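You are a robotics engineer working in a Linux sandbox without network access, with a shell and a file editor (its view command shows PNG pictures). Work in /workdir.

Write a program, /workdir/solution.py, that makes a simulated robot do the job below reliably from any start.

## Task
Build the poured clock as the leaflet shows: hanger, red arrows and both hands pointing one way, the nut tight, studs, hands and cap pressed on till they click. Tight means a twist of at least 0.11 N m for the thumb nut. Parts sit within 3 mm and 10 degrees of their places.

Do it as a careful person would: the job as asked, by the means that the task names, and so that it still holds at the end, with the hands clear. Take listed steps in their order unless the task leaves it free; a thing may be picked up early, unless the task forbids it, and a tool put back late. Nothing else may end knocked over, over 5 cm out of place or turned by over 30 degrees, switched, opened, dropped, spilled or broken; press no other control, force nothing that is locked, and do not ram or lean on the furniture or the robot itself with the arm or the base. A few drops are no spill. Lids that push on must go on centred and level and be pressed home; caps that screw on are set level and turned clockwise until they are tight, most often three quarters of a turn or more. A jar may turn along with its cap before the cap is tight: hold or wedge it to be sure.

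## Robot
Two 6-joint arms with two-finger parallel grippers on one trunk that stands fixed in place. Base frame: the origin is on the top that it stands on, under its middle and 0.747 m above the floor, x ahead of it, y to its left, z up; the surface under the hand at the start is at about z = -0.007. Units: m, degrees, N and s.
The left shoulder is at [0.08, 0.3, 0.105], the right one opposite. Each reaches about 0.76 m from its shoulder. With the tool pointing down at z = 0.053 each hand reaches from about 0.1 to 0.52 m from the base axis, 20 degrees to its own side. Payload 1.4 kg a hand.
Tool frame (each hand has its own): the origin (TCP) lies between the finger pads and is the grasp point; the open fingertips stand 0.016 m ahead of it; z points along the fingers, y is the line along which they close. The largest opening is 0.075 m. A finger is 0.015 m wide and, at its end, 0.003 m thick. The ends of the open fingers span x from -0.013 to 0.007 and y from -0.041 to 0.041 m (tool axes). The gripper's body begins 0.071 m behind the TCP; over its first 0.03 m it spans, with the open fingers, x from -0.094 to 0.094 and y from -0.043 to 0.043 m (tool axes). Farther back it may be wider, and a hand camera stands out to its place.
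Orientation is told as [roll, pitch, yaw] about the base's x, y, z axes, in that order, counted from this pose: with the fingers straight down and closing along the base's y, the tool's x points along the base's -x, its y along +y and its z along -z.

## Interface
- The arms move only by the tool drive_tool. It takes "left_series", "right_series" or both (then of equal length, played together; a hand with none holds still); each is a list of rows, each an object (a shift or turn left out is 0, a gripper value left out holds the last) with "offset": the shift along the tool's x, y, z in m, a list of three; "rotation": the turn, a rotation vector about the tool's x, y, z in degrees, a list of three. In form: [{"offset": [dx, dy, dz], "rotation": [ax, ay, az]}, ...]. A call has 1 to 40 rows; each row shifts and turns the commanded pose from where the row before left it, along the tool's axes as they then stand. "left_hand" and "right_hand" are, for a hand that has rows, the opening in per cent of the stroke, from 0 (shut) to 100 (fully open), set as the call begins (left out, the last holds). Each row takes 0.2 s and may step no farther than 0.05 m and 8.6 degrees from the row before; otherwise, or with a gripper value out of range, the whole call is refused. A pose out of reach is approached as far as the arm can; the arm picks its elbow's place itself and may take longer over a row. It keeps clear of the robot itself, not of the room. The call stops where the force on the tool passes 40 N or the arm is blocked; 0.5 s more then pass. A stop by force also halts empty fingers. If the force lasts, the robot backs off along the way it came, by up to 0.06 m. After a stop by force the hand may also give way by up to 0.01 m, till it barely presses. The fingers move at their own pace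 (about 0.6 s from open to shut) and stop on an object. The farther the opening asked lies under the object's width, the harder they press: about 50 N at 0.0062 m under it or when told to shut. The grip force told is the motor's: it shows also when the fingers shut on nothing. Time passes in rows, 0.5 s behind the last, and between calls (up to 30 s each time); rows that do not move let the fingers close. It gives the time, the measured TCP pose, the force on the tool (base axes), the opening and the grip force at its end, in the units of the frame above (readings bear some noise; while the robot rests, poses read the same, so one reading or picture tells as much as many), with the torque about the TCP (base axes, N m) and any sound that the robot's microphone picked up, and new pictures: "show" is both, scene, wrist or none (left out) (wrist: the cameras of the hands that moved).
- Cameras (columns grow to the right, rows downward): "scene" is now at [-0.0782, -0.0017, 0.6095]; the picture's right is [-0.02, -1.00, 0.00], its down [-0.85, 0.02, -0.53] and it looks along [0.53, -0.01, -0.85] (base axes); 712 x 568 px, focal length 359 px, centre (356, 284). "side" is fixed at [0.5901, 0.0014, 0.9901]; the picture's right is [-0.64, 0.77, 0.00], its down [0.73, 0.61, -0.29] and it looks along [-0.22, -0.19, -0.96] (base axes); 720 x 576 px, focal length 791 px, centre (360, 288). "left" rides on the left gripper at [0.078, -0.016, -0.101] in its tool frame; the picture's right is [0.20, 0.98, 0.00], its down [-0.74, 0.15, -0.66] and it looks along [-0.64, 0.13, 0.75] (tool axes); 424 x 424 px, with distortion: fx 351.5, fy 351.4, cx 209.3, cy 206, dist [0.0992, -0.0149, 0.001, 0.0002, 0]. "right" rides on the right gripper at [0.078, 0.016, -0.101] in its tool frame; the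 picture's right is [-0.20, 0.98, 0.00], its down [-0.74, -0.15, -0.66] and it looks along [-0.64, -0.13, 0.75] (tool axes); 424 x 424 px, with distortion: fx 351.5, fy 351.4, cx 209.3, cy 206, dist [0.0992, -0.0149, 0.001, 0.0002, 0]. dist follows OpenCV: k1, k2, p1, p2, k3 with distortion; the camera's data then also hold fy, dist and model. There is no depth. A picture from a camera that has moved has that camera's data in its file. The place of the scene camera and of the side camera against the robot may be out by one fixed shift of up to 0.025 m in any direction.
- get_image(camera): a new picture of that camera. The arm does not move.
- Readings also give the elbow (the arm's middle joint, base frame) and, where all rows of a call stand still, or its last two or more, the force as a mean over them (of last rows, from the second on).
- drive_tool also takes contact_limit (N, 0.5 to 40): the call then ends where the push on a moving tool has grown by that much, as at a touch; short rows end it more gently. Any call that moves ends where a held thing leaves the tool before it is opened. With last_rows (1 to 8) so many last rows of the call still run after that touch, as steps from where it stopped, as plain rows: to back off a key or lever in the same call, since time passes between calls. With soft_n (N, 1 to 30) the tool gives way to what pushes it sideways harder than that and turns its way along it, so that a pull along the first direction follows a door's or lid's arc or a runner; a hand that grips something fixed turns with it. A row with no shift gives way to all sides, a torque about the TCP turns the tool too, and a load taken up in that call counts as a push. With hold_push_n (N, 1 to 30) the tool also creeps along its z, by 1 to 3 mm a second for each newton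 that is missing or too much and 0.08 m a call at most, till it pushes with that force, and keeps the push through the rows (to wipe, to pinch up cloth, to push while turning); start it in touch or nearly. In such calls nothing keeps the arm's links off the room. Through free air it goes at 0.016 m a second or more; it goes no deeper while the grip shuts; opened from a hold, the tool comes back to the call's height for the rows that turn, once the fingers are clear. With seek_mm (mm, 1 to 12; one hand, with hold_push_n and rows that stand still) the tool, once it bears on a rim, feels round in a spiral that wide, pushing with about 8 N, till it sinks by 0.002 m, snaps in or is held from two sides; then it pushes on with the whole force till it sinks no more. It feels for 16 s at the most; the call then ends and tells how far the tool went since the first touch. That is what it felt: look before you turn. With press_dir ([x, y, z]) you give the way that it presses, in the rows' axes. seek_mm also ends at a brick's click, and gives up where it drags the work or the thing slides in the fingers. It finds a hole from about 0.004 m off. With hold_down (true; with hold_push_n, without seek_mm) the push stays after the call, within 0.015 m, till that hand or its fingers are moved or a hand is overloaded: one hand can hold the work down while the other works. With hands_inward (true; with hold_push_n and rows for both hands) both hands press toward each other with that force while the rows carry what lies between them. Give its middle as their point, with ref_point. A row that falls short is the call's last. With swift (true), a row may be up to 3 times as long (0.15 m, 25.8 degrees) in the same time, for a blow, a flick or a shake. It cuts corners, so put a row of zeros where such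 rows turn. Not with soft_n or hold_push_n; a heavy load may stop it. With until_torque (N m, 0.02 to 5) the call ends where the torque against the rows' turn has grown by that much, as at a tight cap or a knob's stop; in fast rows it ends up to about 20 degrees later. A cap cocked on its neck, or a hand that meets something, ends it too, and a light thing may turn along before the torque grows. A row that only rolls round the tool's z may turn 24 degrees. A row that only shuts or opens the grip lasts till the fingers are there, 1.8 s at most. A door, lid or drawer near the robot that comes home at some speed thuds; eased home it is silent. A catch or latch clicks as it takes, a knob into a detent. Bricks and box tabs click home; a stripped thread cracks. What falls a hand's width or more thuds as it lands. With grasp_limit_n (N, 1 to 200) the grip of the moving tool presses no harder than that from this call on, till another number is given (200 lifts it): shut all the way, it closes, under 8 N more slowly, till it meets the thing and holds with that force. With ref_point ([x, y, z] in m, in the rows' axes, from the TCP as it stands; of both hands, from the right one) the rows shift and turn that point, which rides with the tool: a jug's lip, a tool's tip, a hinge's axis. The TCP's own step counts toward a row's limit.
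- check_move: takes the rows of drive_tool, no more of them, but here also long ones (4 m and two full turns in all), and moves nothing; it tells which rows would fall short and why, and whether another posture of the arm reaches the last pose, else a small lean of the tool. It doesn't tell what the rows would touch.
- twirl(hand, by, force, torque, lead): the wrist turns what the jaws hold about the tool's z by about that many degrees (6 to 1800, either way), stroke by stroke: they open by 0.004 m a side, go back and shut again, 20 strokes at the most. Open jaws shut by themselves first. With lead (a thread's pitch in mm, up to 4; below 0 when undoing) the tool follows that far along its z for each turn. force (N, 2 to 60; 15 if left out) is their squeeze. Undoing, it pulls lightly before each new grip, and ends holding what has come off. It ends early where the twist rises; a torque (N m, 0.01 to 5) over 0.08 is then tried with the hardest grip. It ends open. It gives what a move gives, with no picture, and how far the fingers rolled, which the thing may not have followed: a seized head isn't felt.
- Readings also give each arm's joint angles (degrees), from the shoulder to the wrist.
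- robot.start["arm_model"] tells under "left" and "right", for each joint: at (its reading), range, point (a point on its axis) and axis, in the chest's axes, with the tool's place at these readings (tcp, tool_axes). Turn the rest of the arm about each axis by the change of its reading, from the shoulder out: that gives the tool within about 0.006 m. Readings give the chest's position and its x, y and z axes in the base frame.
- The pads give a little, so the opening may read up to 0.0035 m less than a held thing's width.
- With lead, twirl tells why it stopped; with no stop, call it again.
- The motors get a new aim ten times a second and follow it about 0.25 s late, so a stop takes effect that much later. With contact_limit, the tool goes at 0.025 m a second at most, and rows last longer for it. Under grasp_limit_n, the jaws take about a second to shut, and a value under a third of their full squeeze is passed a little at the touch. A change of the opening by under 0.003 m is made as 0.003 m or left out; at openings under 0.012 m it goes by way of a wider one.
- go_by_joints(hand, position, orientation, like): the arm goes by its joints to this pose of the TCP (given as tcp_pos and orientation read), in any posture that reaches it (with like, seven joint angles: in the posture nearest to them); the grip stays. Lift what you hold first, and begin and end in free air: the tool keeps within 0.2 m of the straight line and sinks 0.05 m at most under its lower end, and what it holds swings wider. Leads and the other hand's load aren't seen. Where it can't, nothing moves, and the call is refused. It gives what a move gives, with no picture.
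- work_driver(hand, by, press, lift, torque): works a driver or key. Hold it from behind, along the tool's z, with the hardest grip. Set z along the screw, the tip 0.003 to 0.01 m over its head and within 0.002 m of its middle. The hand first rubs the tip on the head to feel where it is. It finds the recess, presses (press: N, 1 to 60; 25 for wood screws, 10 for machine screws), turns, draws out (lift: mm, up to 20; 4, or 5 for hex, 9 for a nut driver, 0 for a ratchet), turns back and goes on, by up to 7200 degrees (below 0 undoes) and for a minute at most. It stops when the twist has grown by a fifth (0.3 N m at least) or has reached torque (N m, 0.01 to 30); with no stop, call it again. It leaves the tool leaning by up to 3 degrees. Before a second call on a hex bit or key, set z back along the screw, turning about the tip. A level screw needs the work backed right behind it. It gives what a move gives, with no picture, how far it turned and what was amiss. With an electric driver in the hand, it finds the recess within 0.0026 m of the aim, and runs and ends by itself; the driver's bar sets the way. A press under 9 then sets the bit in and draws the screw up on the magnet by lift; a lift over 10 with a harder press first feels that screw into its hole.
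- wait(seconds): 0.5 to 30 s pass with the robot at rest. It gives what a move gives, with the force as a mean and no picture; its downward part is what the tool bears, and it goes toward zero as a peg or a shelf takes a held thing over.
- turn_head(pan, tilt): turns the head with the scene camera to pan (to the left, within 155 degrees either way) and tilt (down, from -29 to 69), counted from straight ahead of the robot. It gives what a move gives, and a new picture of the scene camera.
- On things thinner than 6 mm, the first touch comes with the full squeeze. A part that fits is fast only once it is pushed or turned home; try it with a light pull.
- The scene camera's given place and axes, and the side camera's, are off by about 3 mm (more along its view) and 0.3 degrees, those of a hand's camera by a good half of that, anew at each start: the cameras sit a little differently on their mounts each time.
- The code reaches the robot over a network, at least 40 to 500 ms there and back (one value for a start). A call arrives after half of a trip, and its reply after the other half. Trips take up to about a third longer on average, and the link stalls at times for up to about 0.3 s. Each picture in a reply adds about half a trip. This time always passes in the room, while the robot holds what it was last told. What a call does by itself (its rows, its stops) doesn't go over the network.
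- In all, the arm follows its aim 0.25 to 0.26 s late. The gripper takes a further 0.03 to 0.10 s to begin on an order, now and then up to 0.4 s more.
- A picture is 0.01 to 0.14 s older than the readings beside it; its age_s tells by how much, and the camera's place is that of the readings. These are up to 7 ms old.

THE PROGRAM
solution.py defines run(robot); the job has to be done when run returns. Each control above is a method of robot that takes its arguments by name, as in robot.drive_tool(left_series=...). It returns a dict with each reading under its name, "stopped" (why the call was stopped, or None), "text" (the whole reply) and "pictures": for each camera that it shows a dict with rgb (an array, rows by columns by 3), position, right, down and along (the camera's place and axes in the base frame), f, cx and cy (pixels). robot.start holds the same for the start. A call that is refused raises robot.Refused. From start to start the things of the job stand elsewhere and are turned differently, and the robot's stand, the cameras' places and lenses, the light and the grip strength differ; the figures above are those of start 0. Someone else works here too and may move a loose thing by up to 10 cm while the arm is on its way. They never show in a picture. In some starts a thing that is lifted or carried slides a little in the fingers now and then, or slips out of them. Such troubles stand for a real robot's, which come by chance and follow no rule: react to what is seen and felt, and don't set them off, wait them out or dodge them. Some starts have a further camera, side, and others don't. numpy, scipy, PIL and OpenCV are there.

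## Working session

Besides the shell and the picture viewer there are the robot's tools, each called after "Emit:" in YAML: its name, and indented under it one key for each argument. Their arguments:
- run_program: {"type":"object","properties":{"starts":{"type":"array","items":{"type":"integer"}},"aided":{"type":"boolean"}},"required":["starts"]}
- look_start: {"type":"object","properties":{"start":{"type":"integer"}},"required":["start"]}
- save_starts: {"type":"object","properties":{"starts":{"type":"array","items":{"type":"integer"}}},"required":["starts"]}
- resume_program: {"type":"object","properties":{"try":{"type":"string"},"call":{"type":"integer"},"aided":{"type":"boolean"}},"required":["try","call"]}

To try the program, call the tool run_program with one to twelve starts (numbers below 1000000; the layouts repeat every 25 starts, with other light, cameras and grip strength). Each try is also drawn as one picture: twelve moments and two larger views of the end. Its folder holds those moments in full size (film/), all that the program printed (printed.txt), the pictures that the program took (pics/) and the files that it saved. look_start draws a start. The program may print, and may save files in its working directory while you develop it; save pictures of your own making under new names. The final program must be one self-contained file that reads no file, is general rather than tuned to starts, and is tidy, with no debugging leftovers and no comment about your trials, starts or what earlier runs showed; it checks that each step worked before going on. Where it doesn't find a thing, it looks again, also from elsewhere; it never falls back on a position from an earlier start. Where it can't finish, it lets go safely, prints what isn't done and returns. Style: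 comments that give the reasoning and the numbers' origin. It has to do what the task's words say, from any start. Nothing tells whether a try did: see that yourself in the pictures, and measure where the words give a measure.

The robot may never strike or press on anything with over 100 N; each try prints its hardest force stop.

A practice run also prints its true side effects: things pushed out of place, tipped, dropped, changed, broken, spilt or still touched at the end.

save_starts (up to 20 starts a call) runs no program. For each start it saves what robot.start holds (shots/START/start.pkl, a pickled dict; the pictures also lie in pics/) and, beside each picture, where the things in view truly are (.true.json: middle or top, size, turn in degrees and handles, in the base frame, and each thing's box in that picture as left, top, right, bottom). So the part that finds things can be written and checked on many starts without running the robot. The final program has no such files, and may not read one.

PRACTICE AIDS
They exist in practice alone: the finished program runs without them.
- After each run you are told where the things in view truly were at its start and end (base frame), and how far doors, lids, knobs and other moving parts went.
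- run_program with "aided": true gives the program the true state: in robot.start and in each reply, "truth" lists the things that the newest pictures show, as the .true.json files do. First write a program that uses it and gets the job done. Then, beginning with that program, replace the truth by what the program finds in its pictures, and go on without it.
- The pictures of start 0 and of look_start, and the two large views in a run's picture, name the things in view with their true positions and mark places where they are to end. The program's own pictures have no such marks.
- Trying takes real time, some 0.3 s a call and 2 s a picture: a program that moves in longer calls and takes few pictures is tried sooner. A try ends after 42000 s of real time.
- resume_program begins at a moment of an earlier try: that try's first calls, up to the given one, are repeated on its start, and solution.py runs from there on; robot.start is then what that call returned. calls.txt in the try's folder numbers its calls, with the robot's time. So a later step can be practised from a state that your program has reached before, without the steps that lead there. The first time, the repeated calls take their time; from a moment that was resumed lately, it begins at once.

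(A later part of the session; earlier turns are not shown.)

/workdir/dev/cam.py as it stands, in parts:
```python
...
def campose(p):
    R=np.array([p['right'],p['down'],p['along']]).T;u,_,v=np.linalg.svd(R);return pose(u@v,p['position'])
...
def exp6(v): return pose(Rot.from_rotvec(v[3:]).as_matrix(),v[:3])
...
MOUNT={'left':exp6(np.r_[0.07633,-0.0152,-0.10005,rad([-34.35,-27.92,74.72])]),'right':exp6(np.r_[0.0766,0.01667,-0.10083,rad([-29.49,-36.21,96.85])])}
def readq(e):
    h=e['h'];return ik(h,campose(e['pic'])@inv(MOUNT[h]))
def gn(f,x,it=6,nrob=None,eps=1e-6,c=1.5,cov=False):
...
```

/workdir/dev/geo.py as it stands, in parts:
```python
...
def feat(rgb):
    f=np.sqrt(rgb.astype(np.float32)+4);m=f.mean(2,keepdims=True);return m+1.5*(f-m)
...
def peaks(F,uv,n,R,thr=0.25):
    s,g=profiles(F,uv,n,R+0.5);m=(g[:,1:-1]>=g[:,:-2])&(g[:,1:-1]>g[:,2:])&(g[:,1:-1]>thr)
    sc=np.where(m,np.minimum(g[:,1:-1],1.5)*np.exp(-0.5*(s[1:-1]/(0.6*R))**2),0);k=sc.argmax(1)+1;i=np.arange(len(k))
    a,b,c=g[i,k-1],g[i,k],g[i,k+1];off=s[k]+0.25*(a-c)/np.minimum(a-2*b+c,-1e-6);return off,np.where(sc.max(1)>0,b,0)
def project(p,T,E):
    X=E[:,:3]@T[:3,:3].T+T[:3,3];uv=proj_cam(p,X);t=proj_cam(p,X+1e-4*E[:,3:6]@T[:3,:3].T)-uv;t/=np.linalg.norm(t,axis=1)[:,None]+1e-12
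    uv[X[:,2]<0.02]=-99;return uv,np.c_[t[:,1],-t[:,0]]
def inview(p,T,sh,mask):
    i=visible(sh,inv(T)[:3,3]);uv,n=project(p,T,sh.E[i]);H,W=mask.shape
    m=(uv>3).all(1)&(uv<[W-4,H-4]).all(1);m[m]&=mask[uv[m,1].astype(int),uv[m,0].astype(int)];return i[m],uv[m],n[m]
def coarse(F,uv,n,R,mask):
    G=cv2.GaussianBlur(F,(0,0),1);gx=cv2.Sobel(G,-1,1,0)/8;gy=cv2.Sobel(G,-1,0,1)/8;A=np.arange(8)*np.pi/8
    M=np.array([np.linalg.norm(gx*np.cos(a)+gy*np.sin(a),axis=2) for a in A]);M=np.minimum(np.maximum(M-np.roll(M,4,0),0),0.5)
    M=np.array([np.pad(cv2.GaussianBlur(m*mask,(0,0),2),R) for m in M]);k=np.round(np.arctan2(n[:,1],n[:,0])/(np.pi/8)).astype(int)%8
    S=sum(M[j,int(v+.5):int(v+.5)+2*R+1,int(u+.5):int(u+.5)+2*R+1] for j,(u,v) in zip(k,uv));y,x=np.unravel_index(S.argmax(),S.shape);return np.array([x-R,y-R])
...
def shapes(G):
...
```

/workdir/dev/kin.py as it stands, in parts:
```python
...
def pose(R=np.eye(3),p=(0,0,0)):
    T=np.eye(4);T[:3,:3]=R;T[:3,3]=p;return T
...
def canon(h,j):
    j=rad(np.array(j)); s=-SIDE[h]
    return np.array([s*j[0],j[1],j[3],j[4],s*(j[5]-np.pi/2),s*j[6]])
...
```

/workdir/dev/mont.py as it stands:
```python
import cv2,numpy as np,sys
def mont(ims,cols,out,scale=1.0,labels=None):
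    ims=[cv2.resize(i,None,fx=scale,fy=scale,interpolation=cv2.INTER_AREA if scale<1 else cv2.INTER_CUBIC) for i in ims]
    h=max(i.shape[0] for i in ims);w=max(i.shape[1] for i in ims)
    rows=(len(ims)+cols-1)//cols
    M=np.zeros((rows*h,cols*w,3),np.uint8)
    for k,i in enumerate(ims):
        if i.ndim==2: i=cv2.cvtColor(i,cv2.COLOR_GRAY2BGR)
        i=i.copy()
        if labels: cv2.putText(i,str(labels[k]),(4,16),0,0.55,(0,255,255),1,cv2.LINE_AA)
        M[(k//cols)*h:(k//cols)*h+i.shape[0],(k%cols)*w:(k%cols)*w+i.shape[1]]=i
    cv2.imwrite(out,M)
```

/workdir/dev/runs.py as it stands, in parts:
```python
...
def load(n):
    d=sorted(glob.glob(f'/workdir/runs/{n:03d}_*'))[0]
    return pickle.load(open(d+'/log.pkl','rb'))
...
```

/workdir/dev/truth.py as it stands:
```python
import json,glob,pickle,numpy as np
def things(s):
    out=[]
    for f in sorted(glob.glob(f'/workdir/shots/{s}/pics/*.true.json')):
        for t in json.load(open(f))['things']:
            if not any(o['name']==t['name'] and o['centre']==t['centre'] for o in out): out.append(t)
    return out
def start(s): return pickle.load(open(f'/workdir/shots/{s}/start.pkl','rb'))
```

View /workdir/start0/pics/000_scene.png

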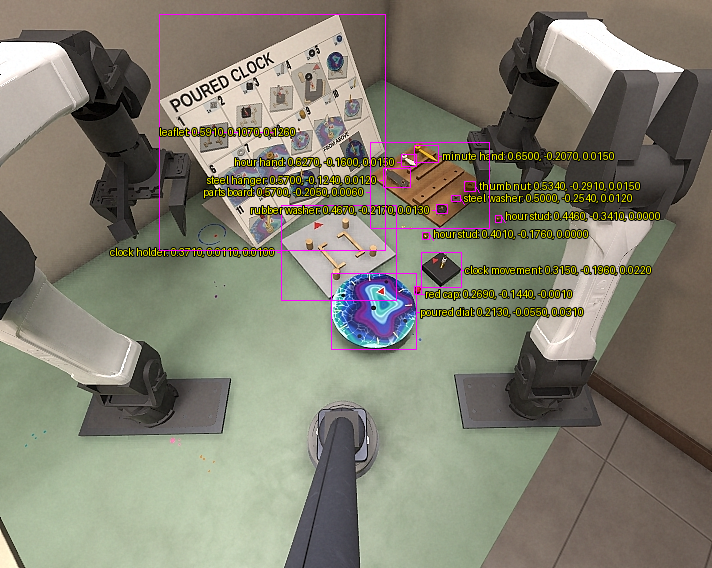

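```bash
cd /workdir; cat dev/geo.py dev/geoba.py dev/armfit.py
```

```text
"""dev: parametrised shapes + edge bundle adjustment"""
from cam import *
from scipy.ndimage import map_coordinates
UP=np.array([0,0,1.])
def rect(x0,x1,y0,y1): x0,x1=sorted((x0,x1));y0,y1=sorted((y0,y1));return np.array([[x0,y0],[x1,y0],[x1,y1],[x0,y1]],float)
def ring(x,y,d,n=32,ph=0): a=(np.arange(n)+ph)*2*np.pi/n;return np.c_[x+d/2*np.cos(a),y+d/2*np.sin(a)]
class Shape:
    def __init__(s,step): s.step=step;s.E=[];s.S=[]
    def edge(s,a,b,n1,n2,sil=0):
        a=np.array(a,float);b=np.array(b,float);L=np.linalg.norm(b-a);n=max(1,int(L/s.step+0.4321))
        for k in range(n): s.E.append(np.r_[(a+(b-a)*(k+.5)/n)/1e3,(b-a)/L,n1,n2,sil])
    def mark(s,o,z):
        for a,b in zip(o,np.roll(o,-1,0)): s.edge([*a,z],[*b,z],UP,UP)
        return s
    def prism(s,o,z0,z1,top=1,foot=0,side=1):
        o=np.array(o,float);d=np.roll(o,-1,0)-o;N=np.c_[d[:,1],-d[:,0],0*d[:,0]];N/=np.linalg.norm(N,axis=1)[:,None]
        for k,a in enumerate(o):
            b=a+d[k]
            if top: s.edge([*a,z1],[*b,z1],UP,N[k],top==2)
            if foot: s.edge([*a,z0],[*b,z0],-UP,N[k])
            if side: s.edge([*a,z0],[*a,z1],N[k-1],N[k],1)
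        s.S.append(np.r_[np.c_[N,(N[:,:2]*o).sum(1)/1e3],[[0,0,1,z1/1e3],[0,0,-1,-z0/1e3]]]);return s
    def done(s): s.E=np.array(s.E);return s
def hidden(P,eye,S,grow):
    out=np.zeros(len(P),bool)
    for pl in S:
        a=P@pl[:,:3].T-pl[:,3]-grow;b=eye@pl[:,:3].T-pl[:,3]-grow
        with np.errstate(all='ignore'): t=a/(a-b)
        t0=np.where(a>0,np.where(b>0,9,t),0).max(1);t1=np.where(b>0,np.where(a>0,-9,t),1).min(1);out|=t0<t1
    return out
def visible(sh,eye):
    E=sh.E;v=eye-E[:,:3];v/=np.linalg.norm(v,axis=1)[:,None];a=(v*E[:,6:9]).sum(1)>0;b=(v*E[:,9:12]).sum(1)>0
    m=np.where(E[:,12]>0,a^b,a|b);i=np.nonzero(m)[0];return i[~hidden(E[i,:3],eye,sh.S,-1e-4)]
def feat(rgb):
    f=np.sqrt(rgb.astype(np.float32)+4);m=f.mean(2,keepdims=True);return m+1.5*(f-m)
def profiles(F,uv,n,R):
    s=np.arange(-R-1,R+1.01,0.5);t=np.c_[-n[:,1],n[:,0]];acc=0
    for k in (-1,0,1):
        g=(uv[:,None]+s[None,:,None]*n[:,None]+k*t[:,None]).astype(np.float32);acc=acc+cv2.remap(F,g[...,0],g[...,1],cv2.INTER_CUBIC,borderMode=cv2.BORDER_REPLICATE)
    d=(acc[:,3:-1]-acc[:,1:-3]+0.5*(acc[:,4:]-acc[:,:-4]))/6;return s[2:-2],np.linalg.norm(d,axis=2)
def peaks(F,uv,n,R,thr=0.25):
    s,g=profiles(F,uv,n,R+0.5);m=(g[:,1:-1]>=g[:,:-2])&(g[:,1:-1]>g[:,2:])&(g[:,1:-1]>thr)
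    sc=np.where(m,np.minimum(g[:,1:-1],1.5)*np.exp(-0.5*(s[1:-1]/(0.6*R))**2),0);k=sc.argmax(1)+1;i=np.arange(len(k))
    a,b,c=g[i,k-1],g[i,k],g[i,k+1];off=s[k]+0.25*(a-c)/np.minimum(a-2*b+c,-1e-6);return off,np.where(sc.max(1)>0,b,0)
def project(p,T,E):
    X=E[:,:3]@T[:3,:3].T+T[:3,3];uv=proj_cam(p,X);t=proj_cam(p,X+1e-4*E[:,3:6]@T[:3,:3].T)-uv;t/=np.linalg.norm(t,axis=1)[:,None]+1e-12
    uv[X[:,2]<0.02]=-99;return uv,np.c_[t[:,1],-t[:,0]]
def inview(p,T,sh,mask):
    i=visible(sh,inv(T)[:3,3]);uv,n=project(p,T,sh.E[i]);H,W=mask.shape
    m=(uv>3).all(1)&(uv<[W-4,H-4]).all(1);m[m]&=mask[uv[m,1].astype(int),uv[m,0].astype(int)];return i[m],uv[m],n[m]
def coarse(F,uv,n,R,mask):
    G=cv2.GaussianBlur(F,(0,0),1);gx=cv2.Sobel(G,-1,1,0)/8;gy=cv2.Sobel(G,-1,0,1)/8;A=np.arange(8)*np.pi/8
    M=np.array([np.linalg.norm(gx*np.cos(a)+gy*np.sin(a),axis=2) for a in A]);M=np.minimum(np.maximum(M-np.roll(M,4,0),0),0.5)
    M=np.array([np.pad(cv2.GaussianBlur(m*mask,(0,0),2),R) for m in M]);k=np.round(np.arctan2(n[:,1],n[:,0])/(np.pi/8)).astype(int)%8
    S=sum(M[j,int(v+.5):int(v+.5)+2*R+1,int(u+.5):int(u+.5)+2*R+1] for j,(u,v) in zip(k,uv));y,x=np.unravel_index(S.argmax(),S.shape);return np.array([x-R,y-R])
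def overlay(p,sets,scale=2):
    im=cv2.resize(p['rgb'][...,::-1],None,fx=scale,fy=scale,interpolation=cv2.INTER_CUBIC)
    for uv,col in sets:
        for u in uv: cv2.circle(im,tuple(np.round(((u+.5)*scale-.5)*16).astype(int)),14,col,-1,cv2.LINE_AA,4)
    return im
G0=dict(hy0=-75.,hz=10.,pr=46.7,pd=14.,pz=33.,bi=29.,bo=35.,bx=14.,bz=16.,ay=80.,aw=12.,at=97.,
 r0=-20.,r1=80.,ra=47.,rb=54.,rc=17.,rd=24.,rz=18.,sx=80.,s0=-42.,s1=-18.,sz=16.,sh=7.,oz=8.,gd=6.,gz=25.,
 rud=24.,ruh=9.,ruz=21.,swd=20.,swh=9.,swz=19.6,nd=23.,nh=8.,nz=26.,hh=29.,hhd=9.,hb=76.,ht=12.,hk=83.,hkd=5.,hgz=19.2,
 hubd=15.,hubz=24.5,hoh=6.,mih=4.,how=7.,hoy=28.,hob=3.,miw=4.5,miy=50.,mib=3.,blz=19.2,
 dh=9.,ds=7.,dr=60.,t0=57.,t1=69.,tw=1.1,dab=32.8,daw=6.7,dat=46.,dz=40.,
 mz=19.,mw=28.,mab=13.,maw=7.,mat=24.,d1=8.,z1=36.,d2=7.5,z2=42.,d3=6.,z3=47.,d4=4.,z4=53.,d5=2.5,z5=57.)
def shapes(G):
    class g: pass
    g.__dict__;g=type('g',(),G);out={}
    s=Shape(4).prism(rect(-85,85,g.hy0,g.hy0+175),0,g.hz,side=0).mark([[-g.aw,g.ay],[g.aw,g.ay],[0,g.at]],g.hz)
    for a in(-1,1):
        s.prism(rect(a*g.bi,a*g.bo,-g.bo,g.bo),g.hz,g.bz,top=0,side=0)
        s.mark([[a*x,y] for x,y in((g.bo,-g.bo),(g.bo,g.bo),(g.bx,g.bo),(g.bx,g.bi),(g.bi,g.bi),(g.bi,-g.bi),(g.bx,-g.bi),(g.bx,-g.bo))],g.bz)
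        for b in(-1,1): s.prism(ring(a*g.pr,b*g.pr,g.pd,24),g.hz,g.pz).prism(rect(a*g.bx,a*g.bi,b*g.bi,b*g.bo),g.hz,g.bz,top=0,side=0)
    out['clock holder']=s.done()
    s=Shape(4).prism(rect(-90,90,-110,110),0,g.oz,side=0).prism(rect(g.r0,g.r1,g.ra,g.rb),8,g.rz,side=0).prism(rect(g.r0,g.r1,g.rc,g.rd),8,g.rz,side=0).prism(rect(-g.sx,g.sx,g.s0,g.s1),8,g.sz,side=0)
    for x in(-60,-20,20,60): s.mark(ring(x,-30,g.sh,16),g.sz)
    for x,y in((-60,-85),(-10,-85),(-60,g.hh)): s.prism(ring(x,y,g.gd,16),18,g.gz)
    s.prism(ring(-60,-85,g.rud),18,g.ruz,foot=1).mark(ring(-60,-85,g.ruh),g.ruz).prism(ring(-10,-85,g.swd),18,g.swz,top=2,foot=1).mark(ring(-10,-85,g.swh),g.swz).prism(ring(40,-85,g.nd),18,g.nz,foot=1).mark(ring(40,-85,g.nh),g.nz)
    s.step=2
    s.prism(rect(-71,-49,18,g.hb),18,g.hgz,top=2,foot=1).prism(rect(-60-g.ht/2,-60+g.ht/2,g.hb,90),18,g.hgz,top=2,foot=1).mark(ring(-60,g.hh,g.hhd),g.hgz).mark(ring(-60,g.hk,g.hkd,16),g.hgz)
    for x,hd,w,y,b,L in((5,g.hoh,g.how,g.hoy,g.hob,40),(55,g.mih,g.miw,g.miy,g.mib,68)):
        s.prism(ring(x,88,g.hubd),18,g.hubz,foot=1).mark(ring(x,88,hd,24),g.hubz).prism([[x-b,88-6],[x-w,88-y],[x,88-L],[x+w,88-y],[x+b,88-6]],18,g.blz,top=2,foot=1)
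    out['parts board']=s.done()
    s=Shape(3).prism(ring(0,0,150,96),35,g.dz,top=2,foot=1,side=0).mark(ring(0,0,g.dh,24),g.dz).mark([[-g.daw,g.dab],[g.daw,g.dab],[0,g.dat]],g.dz)
    for k in range(12):
        R=Rz(k*np.pi/6)[:2,:2];s.mark((rect(-g.tw,g.tw,g.t0,g.t1) if k%3 else ring(0,g.dr,g.ds,24))@R.T,g.dz)
    out['poured dial']=s.done()
    s=Shape(2).prism(rect(-g.mw,g.mw,-g.mw,g.mw),0,g.mz,top=2,side=0).mark([[-g.maw,g.mab],[g.maw,g.mab],[0,g.mat]],g.mz);s.step=1;z=g.mz
    for d,z1 in((g.d1,g.z1),(g.d2,g.z2),(g.d3,g.z3),(g.d4,g.z4),(g.d5,g.z5)): s.prism(ring(0,0,d),z,z1,foot=1);z=z1
    out['clock movement']=s.done();return out
def gripmask(P,h):
    a=np.array([e['pic']['rgb'].max(2) for e in P if e['h']==h and e['r'][h+'_opening']>0.07]);m=np.percentile(a,80,axis=0)>95
    n,l=cv2.connectedComponents(cv2.erode(m.astype(np.uint8),np.ones((11,11))));return l==l[20,200]
from geo import *;from runs import *
import sys,os
P=pics(4)+pics(5)[12:25];masks={h:gripmask(P,h) for h in SIDE};pickle.dump(masks,open('masks.pkl','wb'))
def O(x,y,a,dy=0): R=Rz(rad(a));return pose(R,np.array([x,y,-0.004])+R@[0,dy,0])
obj={'H1':['clock holder',O(.336,.043,177,-.0125)],'H2':['clock holder',O(.407,.103,175,-.0125)],'B':['parts board',O(.328,-.208,-87)],'D':['poured dial',O(.278,.254,-174)],'M':['clock movement',O(.144,.11,-157)]}
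def seen(i):
    if i<20: return ['B','H1']
    if i<45: return ['H2','B','D']
    if i<90: return ['D','H2'] if i<76 else ['H2','B']
    return [] if i<93 else ['B'] if i<99 else ['M','D']
G=dict(G0);C=[campose(e['pic']) for e in P];C0=list(C);first=True
if os.path.exists('geo.pkl'): g,C,obj=pickle.load(open('geo.pkl','rb'));G.update(g);first=False
F=[feat(e['pic']['rgb']) for e in P]
def match(i,sh,R):
    out=[];p=P[i]['pic']
    for o in seen(i):
        n_,T=obj[o];idx,uv,n=inview(p,inv(C[i])@T,sh[n_],masks[P[i]['h']])
        if len(idx)<10: continue
        W=sh[n_].E[idx,:3]@T[:3,:3].T+T[:3,3];keep=np.linalg.norm(W-C[i][:3,3],axis=1)<0.4
        for o2 in seen(i):
            if o2!=o: I=inv(obj[o2][1]);keep&=~hidden(W@I[:3,:3].T+I[:3,3],(I@C[i])[:3,3],sh[obj[o2][0]].S,0.001)
        off,g=peaks(F[i],uv,n,R);m=(g>0)&keep
        if m.sum()>5: out.append((o,idx[m],(uv+off[:,None]*n)[m],n[m],np.minimum(g[m],1)))
    return out
def res(i,M,c,sh,ob): return np.concatenate([((project(P[i]['pic'],inv(c)@ob[o][1],sh[ob[o][0]].E[idx])[0]-uv)*n).sum(1)*w for o,idx,uv,n,w in M])
sh=shapes(G);use=[i for i in range(len(P)) if seen(i)]
if first:
  for i in use:
    p=P[i]['pic'];V=[inview(p,inv(C[i])@obj[o][1],sh[obj[o][0]],masks[P[i]['h']]) for o in seen(i)[:1]]
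    if len(V[0][0])<10: print("skip",i);continue
    d=coarse(F[i],np.vstack([v[1] for v in V]),np.vstack([v[2] for v in V]),45,masks[P[i]['h']]);C[i]=C[i]@exp6(np.r_[-d[0]/351*.1,-d[1]/351*.1,0,d[1]/351*.45,-d[0]/351*.45,0])
    for R in(10,7,5,4,3):
        M=match(i,sh,R)
        if not M: continue
        n=sum(len(m[1]) for m in M);x,r=gn(lambda x:np.r_[res(i,M,C[i]@exp6(x),sh,obj)/(R/4),x/[.002,.002,.002,.01,.01,.01]],np.zeros(6),3,n);C[i]=C[i]@exp6(x)
keys=list(G);ok_=list(obj);NG=len(keys)+3*len(ok_)
for R in eval(sys.argv[1]):
    sh=shapes(G);shs=[shapes({**G,k:G[k]+1e-4}) for k in keys];H=np.diag([1.]*len(keys)+[1e6,1e6,1e4]*len(ok_));b=np.zeros(NG);back=[];q={}
    for i in use:
        M=match(i,sh,R)
        if not M: continue
        r=res(i,M,C[i],sh,obj);Jc=np.array([(res(i,M,C[i]@exp6(e*1e-6),sh,obj)-r)/1e-6 for e in np.eye(6)]).T
        Jg=[(res(i,M,C[i],s,obj)-r)/1e-4 for s in shs]
        for o in ok_:
            for k in(0,1,5): Jg.append((res(i,M,C[i],sh,{**obj,o:[obj[o][0],obj[o][1]@exp6(np.eye(6)[k]*1e-6)]})-r)/1e-6)
        Jg=np.array(Jg).T;w=1/(1+(r/(R/6))**2);A=Jc.T@(Jc*w[:,None])+np.diag([1e5]*3+[1e3]*3);B=Jc.T@(Jg*w[:,None]);a=Jc.T@(w*r);Ai=inv(A)
        H+=Jg.T@(Jg*w[:,None])-B.T@Ai@B;b+=Jg.T@(w*r)-B.T@Ai@a;back.append((i,Ai,B,a));q[i]=(np.mean(abs(r)<0.4),len(r),Ai)
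    x=-np.linalg.solve(H,b)
    for i,Ai,B,a in back: C[i]=C[i]@exp6(-Ai@(a+B@x))
    for k,d in zip(keys,x): G[k]+=d
    for o,d in zip(ok_,x[len(keys):].reshape(-1,3)): obj[o][1]=obj[o][1]@exp6(np.r_[d[:2],0,0,0,d[2]])
    print(R,np.mean([v[0] for v in q.values()]),[i for i in q if q[i][0]<0.6])
print({k:round(float(v),2) for k,v in G.items()})
pickle.dump((G,C,obj),open('geo.pkl','wb'));pickle.dump(q,open('geoq.pkl','wb'));sh=shapes(G)
I=eval(sys.argv[2]);mont([overlay(P[i]['pic'],[(inview(P[i]['pic'],inv(C[i])@obj[o][1],sh[obj[o][0]],masks[P[i]['h']])[1],(0,255,0)) for o in seen(i)])[:600,100:750] for i in I],3,'../v/a.png',1,I)
from geo import *;from runs import *
import sys
P=pics(4)+pics(5)[12:25];G,C,obj=pickle.load(open('geo.pkl','rb'));Q=pickle.load(open('geoq.pkl','rb'))
def torque(h,q):
    Pt,A,T=frames(h,q);masses=[(1,1.4,(Pt[1]+Pt[2])/2),(2,1.0,(Pt[2]+Pt[3])/2),(3,0.45,(Pt[3]+Pt[4])/2-0.04*A[4]),(4,0.4,Pt[4]),(5,0.7,Pt[4]+0.075*A[5]+0.005*T[:3,0])]
    return np.array([sum(m*9.81*np.cross(c-Pt[j],[0,0,-1])@A[j] for k,m,c in masses if k>=j) for j in range(6)])
def model(h,q,x,dq=0,d=0):
    t=torque(h,q)
    return exp6(x[18:24])@fk(h,q+x[:6]+x[6:12]*t+dq+x[24:30]*d+x[30:36]*np.tanh(t/0.03)+x[36:42]*(q-rad([0,20,90,70,0,0])))@MOUNT[h]@exp6(x[12:18])
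for h in SIDE:
  I=[i for i in Q if P[i]['h']==h and Q[i][0]>0.62 and Q[i][1]>80];q={i:readq(P[i]) for i in range(len(P)) if P[i]['h']==h}
  d={i:np.tanh((ik(h,P[i]['cmd'])-q[i])/0.001) for i in q}
  for name,k,bl,gb,sc in (('off',1e-6,1e-6,1e-6,1e-6),('+grav',1,1e-6,1e-6,1e-6),('+scale',1,1e-6,1e-6,1),('+gb',1,1e-6,1,1e-6),('+dir',1,1,1,1e-6)):
    pr=np.r_[[.04]*6,k*np.array([1e-4,.005,.005,.02,.02,.02]),[.002]*3,[.004]*3,[.001]*3,[1e-5]*3,[.005*bl]*6,[.005*gb]*6,[.02*sc]*6]
    W={i:np.linalg.cholesky(inv(Q[i][2]*0.5+np.diag([.0003**2]*3+[.001**2]*3))).T for i in I}
    x,r=gn(lambda x:np.r_[np.concatenate([W[i]@log6(inv(C[i])@model(h,q[i],x,0,d[i])) for i in I]),x/pr],np.zeros(42),3,6*len(I),c=2)
    D=np.array([deg(ik(h,inv(exp6(x[18:24]))@C[i]@inv(MOUNT[h]@exp6(x[12:18])))-ik(h,inv(exp6(x[18:24]))@model(h,q[i],x,0,d[i])@inv(MOUNT[h]@exp6(x[12:18])))) for i in I])
    E=np.array([(C[i]@inv(MOUNT[h]))[:3,3]-(model(h,q[i],x,0,d[i])@inv(MOUNT[h]))[:3,3] for i in I])*1e3
    print(h,name,len(I),'chi',np.median(abs(r[:6*len(I)])).round(2),'jres',np.median(abs(D),0)*1.48,'tcp',np.median(abs(E),0)*1.48)
    if name in('+grav','+dir'): print('   off',deg(x[:6]),'k',deg(x[6:12]),'mount',x[12:15]*1e3,deg(x[15:18]),'base',x[18:21]*1e3,'bl',deg(x[24:30]),'gb',deg(x[30:36]))
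  for i in q:
    if i not in I: C[i]=model(h,q[i],x,0,d[i])
if len(sys.argv)>1:
  G.update({k:G0[k] for k in 'mz mw d1 d2 d3 d4 d5 z1 z2 z3 z4 z5'.split()});G.update(hz=12,mz=17,mab=14,mat=25,z1=35,z2=41,z3=47,z4=53)
  pickle.dump((G,C,obj),open('geo.pkl','wb'))
```

```bash
cd /workdir; cat dev/fingba2.py dev/colors.py; python -c "
import pickle
G,C,obj=pickle.load(open('dev/geo.pkl','rb'))
print({k:round(v,2) for k,v in G.items()})"
```

```text
from geo import *;from runs import *;from truth import *
np.set_printoptions(precision=4);print(MOUNT['left'][:3,:3].T,MOUNT['right'][:3,:3].T);np.set_printoptions(precision=2)
M0={h:pose(MOUNT[h][:3,:3],[.078,-.016*SIDE[h],-.101]) for h in SIDE}
G=dict(ax=6.,az=15.,bx=-4.5,cx=-17.5,dx=-41.,t0=2.5,kx=6.,kz=-13.,ky=7.,ey=18.,ex=6.,y0=0.,y1=0.,y2=0.,ox=6.,mx=-28.)
def fingers(G,op):
    g=type('g',(),G);s=Shape(1.5)
    for sg in(-1,1):
        for line in ([(g.ax-1,g.y0,g.az),(g.bx+1,g.y0,g.az)],[(g.bx,g.y0,g.az),(g.cx,g.y1,-4),(g.mx,(g.y1+g.y2)/2,-22),(g.dx,g.y2,-38)],[(g.ox,g.t0,13),(g.kx,g.ky,g.kz),(g.ex,g.ey,-45)],[(g.ax,0.4,g.az),(g.ax,1.,g.az),(g.ax,1.6,g.az),(g.ax,2.2,g.az)]):
            L=[(x,sg*(op*500+y),z) for x,y,z in line]
            for a,b in zip(L,L[1:]): s.edge(a,b,UP,UP)
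    return s.done().E
D=[[(h,start(s)['pictures'][h],start(s)[h+'_opening'])] for s in range(40) for h in SIDE]
for e in pics(5)[:12]:
    h=e['h'];o=e['r'][h+'_opening']
    if o>0.01: D[14+(h=='right')]+=[(h,e['pic'],o)]*3
F=[[feat(d[1]['rgb']) for d in g] for g in D]
X=np.zeros((len(D),6));pr=np.array([.001,.001,.002]+[.002]*3);keys=list(G);full=np.ones((424,424),bool);ops=set(d[2] for g in D for d in g)
def pj(d,x,E): return project(d[1],inv(M0[d[0]]@exp6(x)),E[d[2]])
for it,R in enumerate((8,8,6,5,4,3,2,6,5,4,3,2,2,2,2)):
    E={o:fingers(G,o) for o in ops};Es=[{o:fingers({**G,k:G[k]+1e-4},o) for o in ops} for k in keys];H=np.eye(len(keys));b=np.zeros(len(keys));back=[];q=[]
    for i in range(len(D)):
        if it in(0,7):
            uv,n=pj(D[i][0],0*X[i],E);m=((uv>5)&(uv<418)).all(1);d=coarse(F[i][0],uv[m],n[m],20,full);X[i]=np.r_[-d/351*.12,0,0,0,0]
        M=[]
        for d,ff in zip(D[i],F[i]):
            uv,n=pj(d,X[i],E);off,g=peaks(ff,uv,n,R);M.append((d,uv,n,off,(g>0)&((uv>5)&(uv<418)).all(1),g))
        f=lambda x,E:np.concatenate([((pj(d,x,E)[0]-uv)*n).sum(1)[m]-off[m] for d,uv,n,off,m,g in M]);g=np.concatenate([m[5][m[4]] for m in M])
        r=f(X[i],E);Jc=np.array([(f(X[i]+e*1e-6,E)-r)/1e-6 for e in np.eye(6)]).T;Jg=np.array([(f(X[i],e)-r)/1e-4 for e in Es]).T
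        w=np.minimum(g,1)/(1+(r/(R/5))**2)/(R/3)**2;A=Jc.T@(Jc*w[:,None])+np.diag(pr**-2);B=Jc.T@(Jg*w[:,None]);a=Jc.T@(w*r)+X[i]/pr**2;Ai=inv(A)
        H+=Jg.T@(Jg*w[:,None])-B.T@Ai@B;b+=Jg.T@(w*r)-B.T@Ai@a;back.append((Ai,B,a));q.append(np.mean(abs(r)<.3))
    x=-np.linalg.solve(H,b)
    for i,(Ai,B,a) in enumerate(back): X[i]-=Ai@(a+B@x)
    for k,d in zip(keys,x): G[k]+=d
print(np.sort(q)[::8],q[14:16],{k:round(float(v),2) for k,v in G.items()});sc=np.array([1e3]*3+[57.3]*3)
for k in(0,1): print(X[k::2].mean(0)*sc,X[k::2].std(0)*sc)
print(X[14]*sc,X[15]*sc,[log6(inv(MOUNT[h])@M0[h]@exp6(X[14+k]))*sc for k,h in enumerate(SIDE)])
from geo import *;from runs import *;from truth import *
from collections import defaultdict
def ch(c): c=np.array(c,float)+6;return np.c_[np.log(c[:,0]/c[:,1]),np.log(c[:,2]/c[:,1]),np.log(c.mean(1))]
S=defaultdict(list)
for s in range(40):
    p=start(s)['pictures']['scene'];C=campose(p);T=things(s);z=T[0]['foot_top_z'][0];im=p['rgb']
    def at(X):
        uv=proj(p,C,X).round().astype(int);m=(uv>=0).all(1)&(uv<[712,568]).all(1);return ch(im[uv[m,1],uv[m,0]])
    rng=np.random.default_rng(0);t=np.median(at(np.c_[rng.uniform(.08,.2,300),rng.uniform(-.15,.15,300),np.zeros(300)]),0);S['cast'].append(t[None])
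    S['table'].append(at(np.c_[rng.uniform(.1,.5,600),rng.uniform(-.2,.3,600),np.zeros(600)])-t);S['table'][-1]=S['table'][-1][abs(S['table'][-1][:,:2]).max(1)<.13]
    for o in T:
        r={'clock holder':.06,'parts board':.06,'poured dial':.04,'clock movement':.012,'leaflet':.06}.get(o['name'])
        if r: S[o['name']].append(at(np.array(o['centre'])+rng.uniform(-r,r,(200,3))*[1,1,0])-t)
def rep():
  for k,v in S.items(): print(k.ljust(15),*np.percentile(np.vstack(v),[2,20,50,80,98],axis=0).T)
rep();S.clear()
P=pics(4)+pics(5)[12:25];G,C,obj=pickle.load(open('geo.pkl','rb'));masks=pickle.load(open('masks.pkl','rb'))
for h in SIDE:
  for i,e in enumerate(P[:90]):
    if e['h']!=h: continue
    p=e['pic'];a=ch(p['rgb'][masks[h]][::7]);g=a[(a[:,0]<0.03)&(a[:,1]<-0.08)&(a[:,0]>-.3)]
    t=np.median(g,0);S['wcast'+h].append(t[None])
    def at(k,O,X):
        X=np.array(X)/1e3@O[:3,:3].T+O[:3,3];uv=proj(p,C[i],X).round().astype(int);m=(uv>=0).all(1)&(uv<424).all(1);uv=uv[m];uv=uv[masks[h][uv[:,1],uv[:,0]]];S[k].append(ch(p['rgb'][uv[:,1],uv[:,0]])-t)
    B=obj['B'][1];at('wood',B,[(x,y,8) for x in range(-80,80,10) for y in(-55,0,105)]);at('nut',B,np.c_[ring(40,-85,16),[26]*32]);at('washer',B,np.c_[ring(-10,-85,15),[20]*32]);at('rubber',B,np.c_[ring(-60,-85,18),[21]*32]);at('minute',B,np.c_[ring(55,88,10),[24]*32]);at('hour',B,np.c_[ring(5,88,10),[24]*32])
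    at('stud',np.eye(4),[(177+3,-104-1,5),(191+3,-219-1,5),(474+3,-99-1,5),(248+3,-332-1,5)]);at('cap',np.eye(4),[(147,-147,3)])
    if i>=20: at('plate',obj['H2'][1],[(x,65,12) for x in range(-80,80,10)]);at('arrow',obj['H2'][1],[(0,86,12)]);at('post',obj['H2'][1],[(46,46,33),(-46,46,33)])
    at('darrow',obj['D'][1],[(0,38,40)])
rep()
{'hy0': np.float64(-75.13), 'hz': np.float64(11.15), 'pr': np.float64(46.13), 'pd': np.float64(13.67), 'pz': np.float64(32.58), 'bi': np.float64(28.77), 'bo': np.float64(34.71), 'bx': np.float64(14.08), 'bz': np.float64(17.79), 'ay': np.float64(80.4), 'aw': np.float64(11.8), 'at': np.float64(97.16), 'r0': np.float64(-19.88), 'r1': np.float64(79.62), 'ra': np.float64(46.17), 'rb': np.float64(53.8), 'rc': np.float64(16.21), 'rd': np.float64(23.65), 'rz': np.float64(17.31), 'sx': np.float64(80.03), 's0': np.float64(-42.02), 's1': np.float64(-18.03), 'sz': np.float64(17.71), 'sh': np.float64(6.71), 'oz': np.float64(7.23), 'gd': np.float64(6.05), 'gz': np.float64(23.68), 'rud': np.float64(24.04), 'ruh': np.float64(8.68), 'ruz': np.float64(20.75), 'swd': np.float64(19.97), 'swh': np.float64(8.68), 'swz': np.float64(19.59), 'nd': np.float64(22.64), 'nh': np.float64(8.52), 'nz': np.float64(25.75), 'hh': np.float64(29.99), 'hhd': np.float64(8.69), 'hb': np.float64(76.07), 'ht': np.float64(11.55), 'hk': np.float64(83.01), 'hkd': np.float64(5.38), 'hgz': np.float64(18.71), 'hubd': np.float64(15.13), 'hubz': np.float64(24.23), 'hoh': np.float64(6.04), 'mih': np.float64(4.25), 'how': np.float64(6.39), 'hoy': np.float64(27.74), 'hob': np.float64(2.99), 'miw': np.float64(4.42), 'miy': np.float64(47.61), 'mib': np.float64(2.95), 'blz': np.float64(19.36), 'dh': np.float64(8.7), 'ds': np.float64(6.56), 'dr': np.float64(60.02), 't0': np.float64(56.89), 't1':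 np.float64(69.22), 'tw': np.float64(1.18), 'dab': np.float64(33.11), 'daw': np.float64(6.14), 'dat': np.float64(46.05), 'dz': np.float64(40.34), 'mz': np.float64(16.0), 'mw': np.float64(26.7), 'mab': np.float64(15.87), 'maw': np.float64(7.4), 'mat': np.float64(26.42), 'd1': np.float64(7.33), 'z1': np.float64(32.44), 'd2': np.float64(7.08), 'z2': np.float64(38.52), 'd3': np.float64(5.86), 'z3': np.float64(45.16), 'd4': np.float64(4.04), 'z4': np.float64(50.96), 'd5': np.float64(2.18), 'z5': np.float64(55.43)}
```

```bash
cd /workdir/dev; cat > step.py <<'E'
from geo import *;import glob,sys
from truth import things
import matplotlib
E
python -c "import matplotlib" 2>&1; cat > step.py <<'E'
from geo import *;import glob,sys
from truth import things
from mont import mont
G,_,_=pickle.load(open('geo.pkl','rb'));sh=shapes(G)['poured dial'];masks=pickle.load(open('masks.pkl','rb'));h='left'
def plot(series,W=640,H=150,lab=''):
    im=np.full((H,W,3),255,np.uint8);lo=min(s.min() for s,c in series);hi=max(s.max() for s,c in series)
    for s,c in series:
        p=np.c_[np.linspace(5,W-5,len(s)),H-5-(s-lo)/(hi-lo)*(H-10)];cv2.polylines(im,[(p*16).astype(np.int32)],False,c,1,cv2.LINE_AA,4)
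    cv2.putText(im,f'{lab} {lo:.2f}..{hi:.2f}',(5,12),0,.4,(0,0,0));return im
ims=[];out={}
for s in(10,13,16):
    L=[e for e in pickle.load(open(f'../runs/006_start{s}/log.pkl','rb')) if e['pic'] is not None]
    t=[t for t in things(s) if t['name']=='poured dial'][0];O=pose(Rz(rad(t['yaw'])),[*t['centre'][:2],t['foot_top_z'][1]-0.040])
    K=np.eye(4);Cs=[];ql=[]
    for i,e in enumerate(L):
        p=e['pic'];F=feat(p['rgb']);C=K@campose(p)
        if i==0:
            _,uv,n=inview(p,inv(C)@O,sh,masks[h]);d=coarse(F,uv,n,70,masks[h]);C=C@exp6(np.r_[-d[0]/351*.1,-d[1]/351*.1,0,d[1]/351*.45,-d[0]/351*.45,0])
        for R in((14,10,10,7,7,5,4,3,2) if i==0 else (5,3,2)):
            idx,uv,n=inview(p,inv(C)@O,sh,masks[h]);off,g=peaks(F,uv,n,R);m=g>0;tg=(uv+off[:,None]*n)[m];n=n[m];E=sh.E[idx[m]]
            x,r=gn(lambda x:np.r_[((project(p,inv(C@exp6(x))@O,E)[0]-tg)*n).sum(1)/(R/6),x/[.01,.01,.01,.03,.03,.03]],np.zeros(6),3,len(E));C=C@exp6(x)
        if i==0: K=C@inv(campose(p))
        Cs.append(C);ql.append(np.mean(abs(r)<1.2))
    print(s,np.min(ql),np.median(ql))
    qc=deg(np.array([ik(h,e['cmd']) for e in L]));qr=deg(np.array([readq(e) for e in L]));qt=deg(np.array([ik(h,inv(K)@C@inv(MOUNT[h])) for C in Cs]));tag=[e.get('tag') for e in L]
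    qj=deg(np.array([canon(h,e['r']['left_joint angles']) for e in L]));off=(qj-qr).mean(0);qr+=off;qt+=off
    out[s]=(qc,qr,qt,tag,Cs,L,K)
    for j in range(6): ims.append(plot([(qc[1:60,j],(0,0,0)),(qr[1:60,j],(255,0,0)),(qt[1:60,j],(0,0,255))],lab=f'{s} J{j+1}'))
pickle.dump({s:v[:5]+(v[6],[e['cmd'] for e in v[5]],[campose(e['pic']) for e in v[5]]) for s,v in out.items()},open('step.pkl','wb'))
mont([ims[j+6*k] for j in range(6) for k in range(3)],3,'../v/a.png')
E
OMP_NUM_THREADS=1 python step.py
```

```text
Traceback (most recent call last):
  File "<string>", line 1, in <module>
    import matplotlib
ModuleNotFoundError: No module named 'matplotlib'
10 0.38848920863309355 0.8634134998671272
13 0.8326693227091634 0.8880292188431723
16 0.4666666666666667 0.8721804511278195
```

View /workdir/v/a.png

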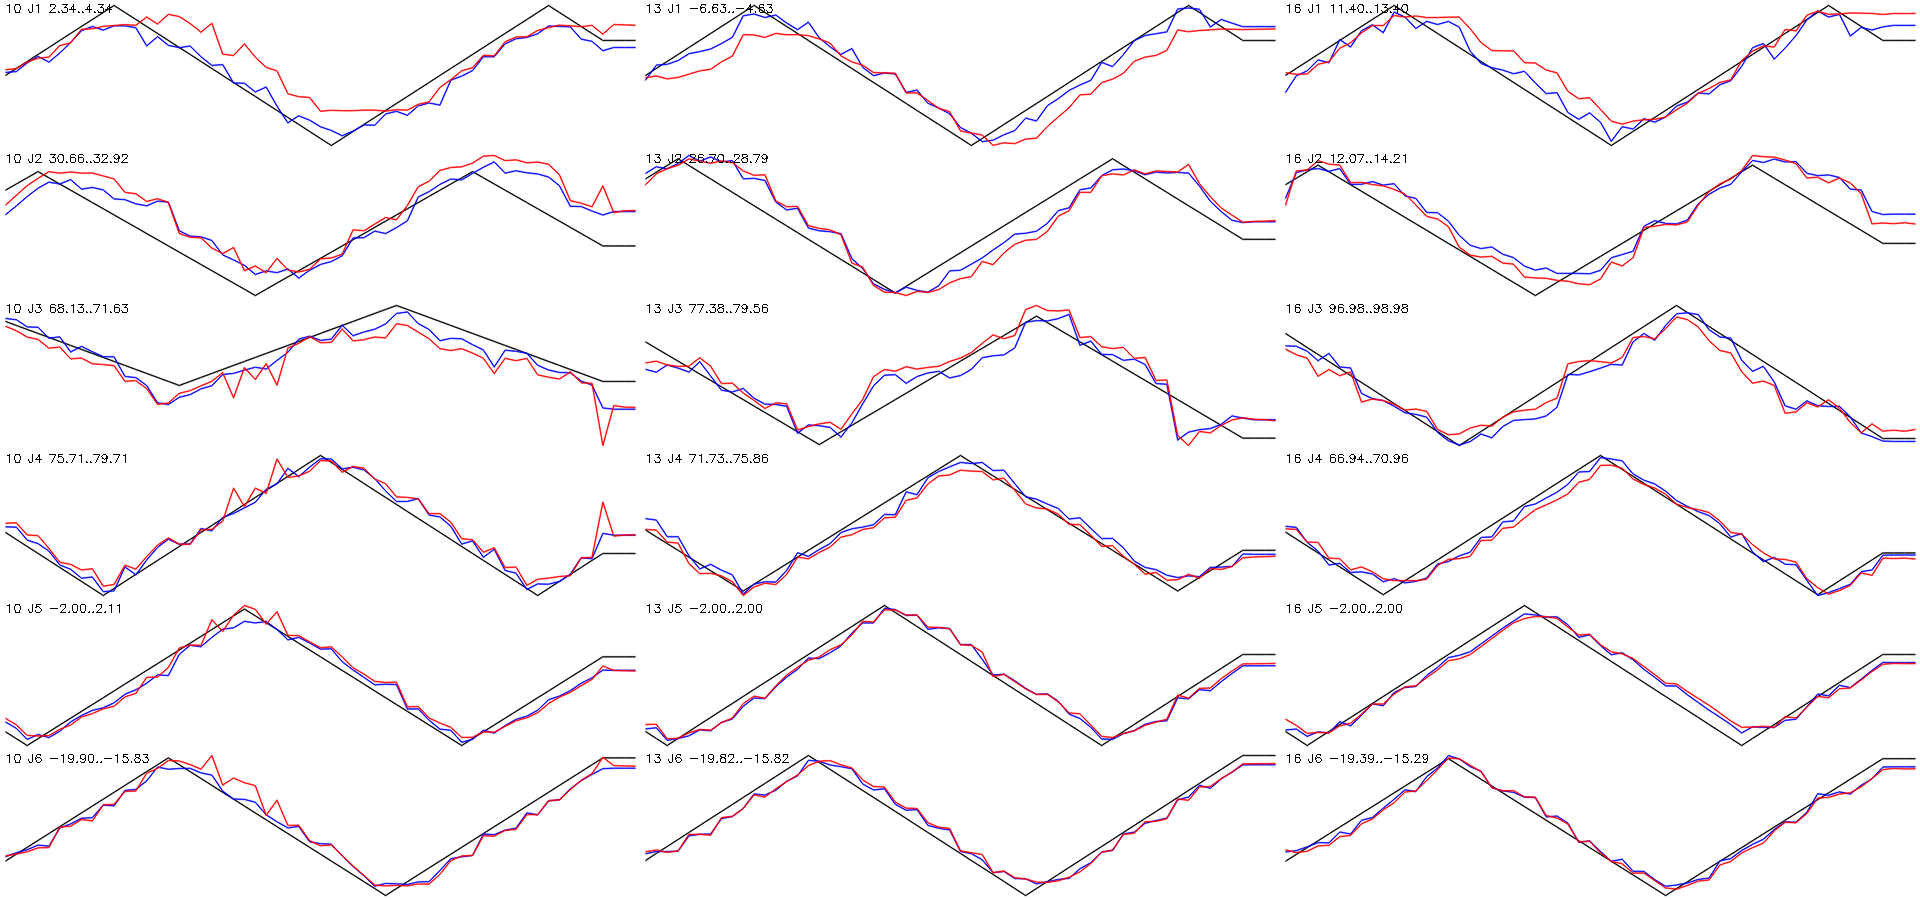

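```bash
cd /workdir/dev; cat > step2.py <<'E'
from geo import *
from mont import mont
def plot(series,W=640,H=200,lab=''):
    im=np.full((H,W,3),255,np.uint8);lo=min(s.min() for s,c in series);hi=max(s.max() for s,c in series)
    for s,c in series:
        p=np.c_[np.linspace(5,W-5,len(s)),H-5-(s-lo)/(hi-lo)*(H-10)];cv2.polylines(im,[(p*16).astype(np.int32)],False,c,1,cv2.LINE_AA,4)
    cv2.putText(im,f'{lab} {lo:.2f}..{hi:.2f}',(5,12),0,.4,(0,0,0));return im
D=pickle.load(open('step.pkl','rb'));h='left';ims=[]
for s,(qc,qr,qt,tag,Cs,K,cm,cp) in D.items():
    P=lambda q:np.array([fk(h,rad(a))[:3,3] for a in q])*1e3
    c,r,t=P(qc),P(qr),P(qt)
    for k in range(3): ims.append(plot([((r-c)[1:,k],(255,0,0)),((t-c)[1:,k],(0,0,255)),(np.r_[0,np.diff(c[1:60,k]),np.zeros(len(c)-60)],(0,0,0))],lab=f'{s} {"xyz"[k]}'))
    if s==13:
      for i in range(56,len(c)): print(tag[i].ljust(8),(r-c)[i],(t-r)[i],(qr-qc)[i])
mont([ims[j+3*k] for j in range(3) for k in range(3)],3,'../v/a.png')
E
OMP_NUM_THREADS=1 python step2.py; sed -n 10,14p ../runs/006_start13/calls.txt
```

```text
tri      [-0.67  2.04 -2.8 ] [ 0.39 -0.43 -0.1 ] [ 0.2   0.25  0.31 -0.11 -0.32 -0.27]
wait     [-0.54  2.03 -2.78] [ 0.25 -0.41 -0.09] [ 0.2   0.26  0.29 -0.12 -0.32 -0.27]
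wait     [-0.54  2.03 -2.78] [ 0.25 -0.41 -0.08] [ 0.2   0.26  0.29 -0.12 -0.32 -0.27]
wait     [-0.53  2.04 -2.78] [ 0.25 -0.4  -0.07] [ 0.2   0.26  0.29 -0.12 -0.32 -0.27]
away     [1.13 0.57 0.14] [ 1.08  0.08 -0.29] [ 0.17  0.16 -0.28  0.01  0.21  0.34]
again    [0.91 0.89 0.22] [ 0.78 -0.28 -0.26] [ 0.22  0.2  -0.34  0.14  0.2   0.32]
back     [-0.2   2.59  0.5 ] [-0.02 -0.33 -0.43] [ 0.33  0.04 -0.16  0.27 -0.09  0.33]
dither1  [ 0.29 -0.99 -0.46] [ 0.05 -0.4  -0.22] [-0.11  0.12 -0.07 -0.03  0.07 -0.13]
away     [-1.37 -2.98  1.99] [ 0.24 -2.1   0.06] [-0.45 -0.09 -0.29  0.58  0.02 -0.2 ]
again    [-1.47 -3.02  2.08] [ 0.36 -2.2  -0.01] [-0.45 -0.11 -0.27  0.59  0.04 -0.2 ]
back     [ 1.22  0.24 -1.77] [ 0.54  0.17 -0.56] [ 0.01  0.28 -0.02 -0.27 -0.13 -0.15]
dither2  [ 1.09 -0.96  0.36] [-0.03 -0.97 -0.23] [-0.09  0.13 -0.3   0.03  0.04 -0.26]
away     [-3.38 -0.93 -1.77] [-1.49 -0.66 -1.04] [-0.04  0.08  0.39  0.36  0.35 -0.19]
again    [-3.4  -1.04 -2.  ] [-1.47 -0.55 -0.8 ] [-0.06  0.11  0.41  0.34  0.35 -0.19]
back     [ 1.5  -2.45  2.55] [-0.36 -1.6  -0.22] [-0.42 -0.19 -0.4   0.01 -0.21 -0.41]
dither1  [ 1.8  -1.25  1.72] [ 0.12 -0.57 -0.23] [-0.16  0.19 -0.71  0.27  0.   -0.14]
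away     [ 0.91 -2.04  2.27] [ 1.09 -1.82 -0.35] [-0.2  -0.08 -0.45  0.24  0.15 -0.4 ]
again    [ 0.95 -2.19  2.28] [ 1.08 -1.66 -0.37] [-0.22 -0.1  -0.44  0.22  0.17 -0.41]
back     [ 1.17  0.89 -1.66] [ 0.18  0.52 -0.41] [ 0.08  0.71 -0.62  0.36 -0.21 -0.19]
dither2  [ 1.62 -1.56 -0.6 ] [-0.31 -0.53 -0.12] [-0.23  0.47 -0.57  0.13 -0.05 -0.18]
away     [-1.48 -2.99  0.25] [-0.13 -2.15 -0.21] [-0.42  0.23 -0.33  0.62  0.06 -0.36]
again    [-1.53 -2.93  0.2 ] [-0.06 -2.22 -0.18] [-0.4   0.25 -0.34  0.64  0.08 -0.34]
back     [ 1.56  1.52 -0.27] [ 0.62 -0.56 -0.29] [ 0.22  0.22 -0.28 -0.04 -0.11  0.02]
dither1  [ 1.27 -0.64  1.5 ] [ 0.19 -0.36 -0.39] [-0.07  0.22 -0.68  0.37  0.05  0.05]
away     [ 1.11 -0.53 -0.54] [-0.54  0.1  -0.79] [-0.14  0.23 -0.24 -0.03 -0.27 -0.45]
again    [ 1.02 -0.53 -0.7 ] [-0.44  0.08 -0.64] [-0.13  0.25 -0.22 -0.02 -0.25 -0.46]
back     [-0.45 -3.82  1.54] [-0.63 -1.6  -0.35] [-0.59 -0.04 -0.29  0.3   0.04 -0.15]
dither2  [ 0.95 -0.91  0.06] [ 0.14 -1.5  -0.13] [-0.08  0.23 -0.36  0.1   0.14  0.07]
10 8.6 s drive_tool
11 9.4 s drive_tool
12 10.2 s drive_tool
13 11.0 s drive_tool
14 11.8 s drive_tool
```

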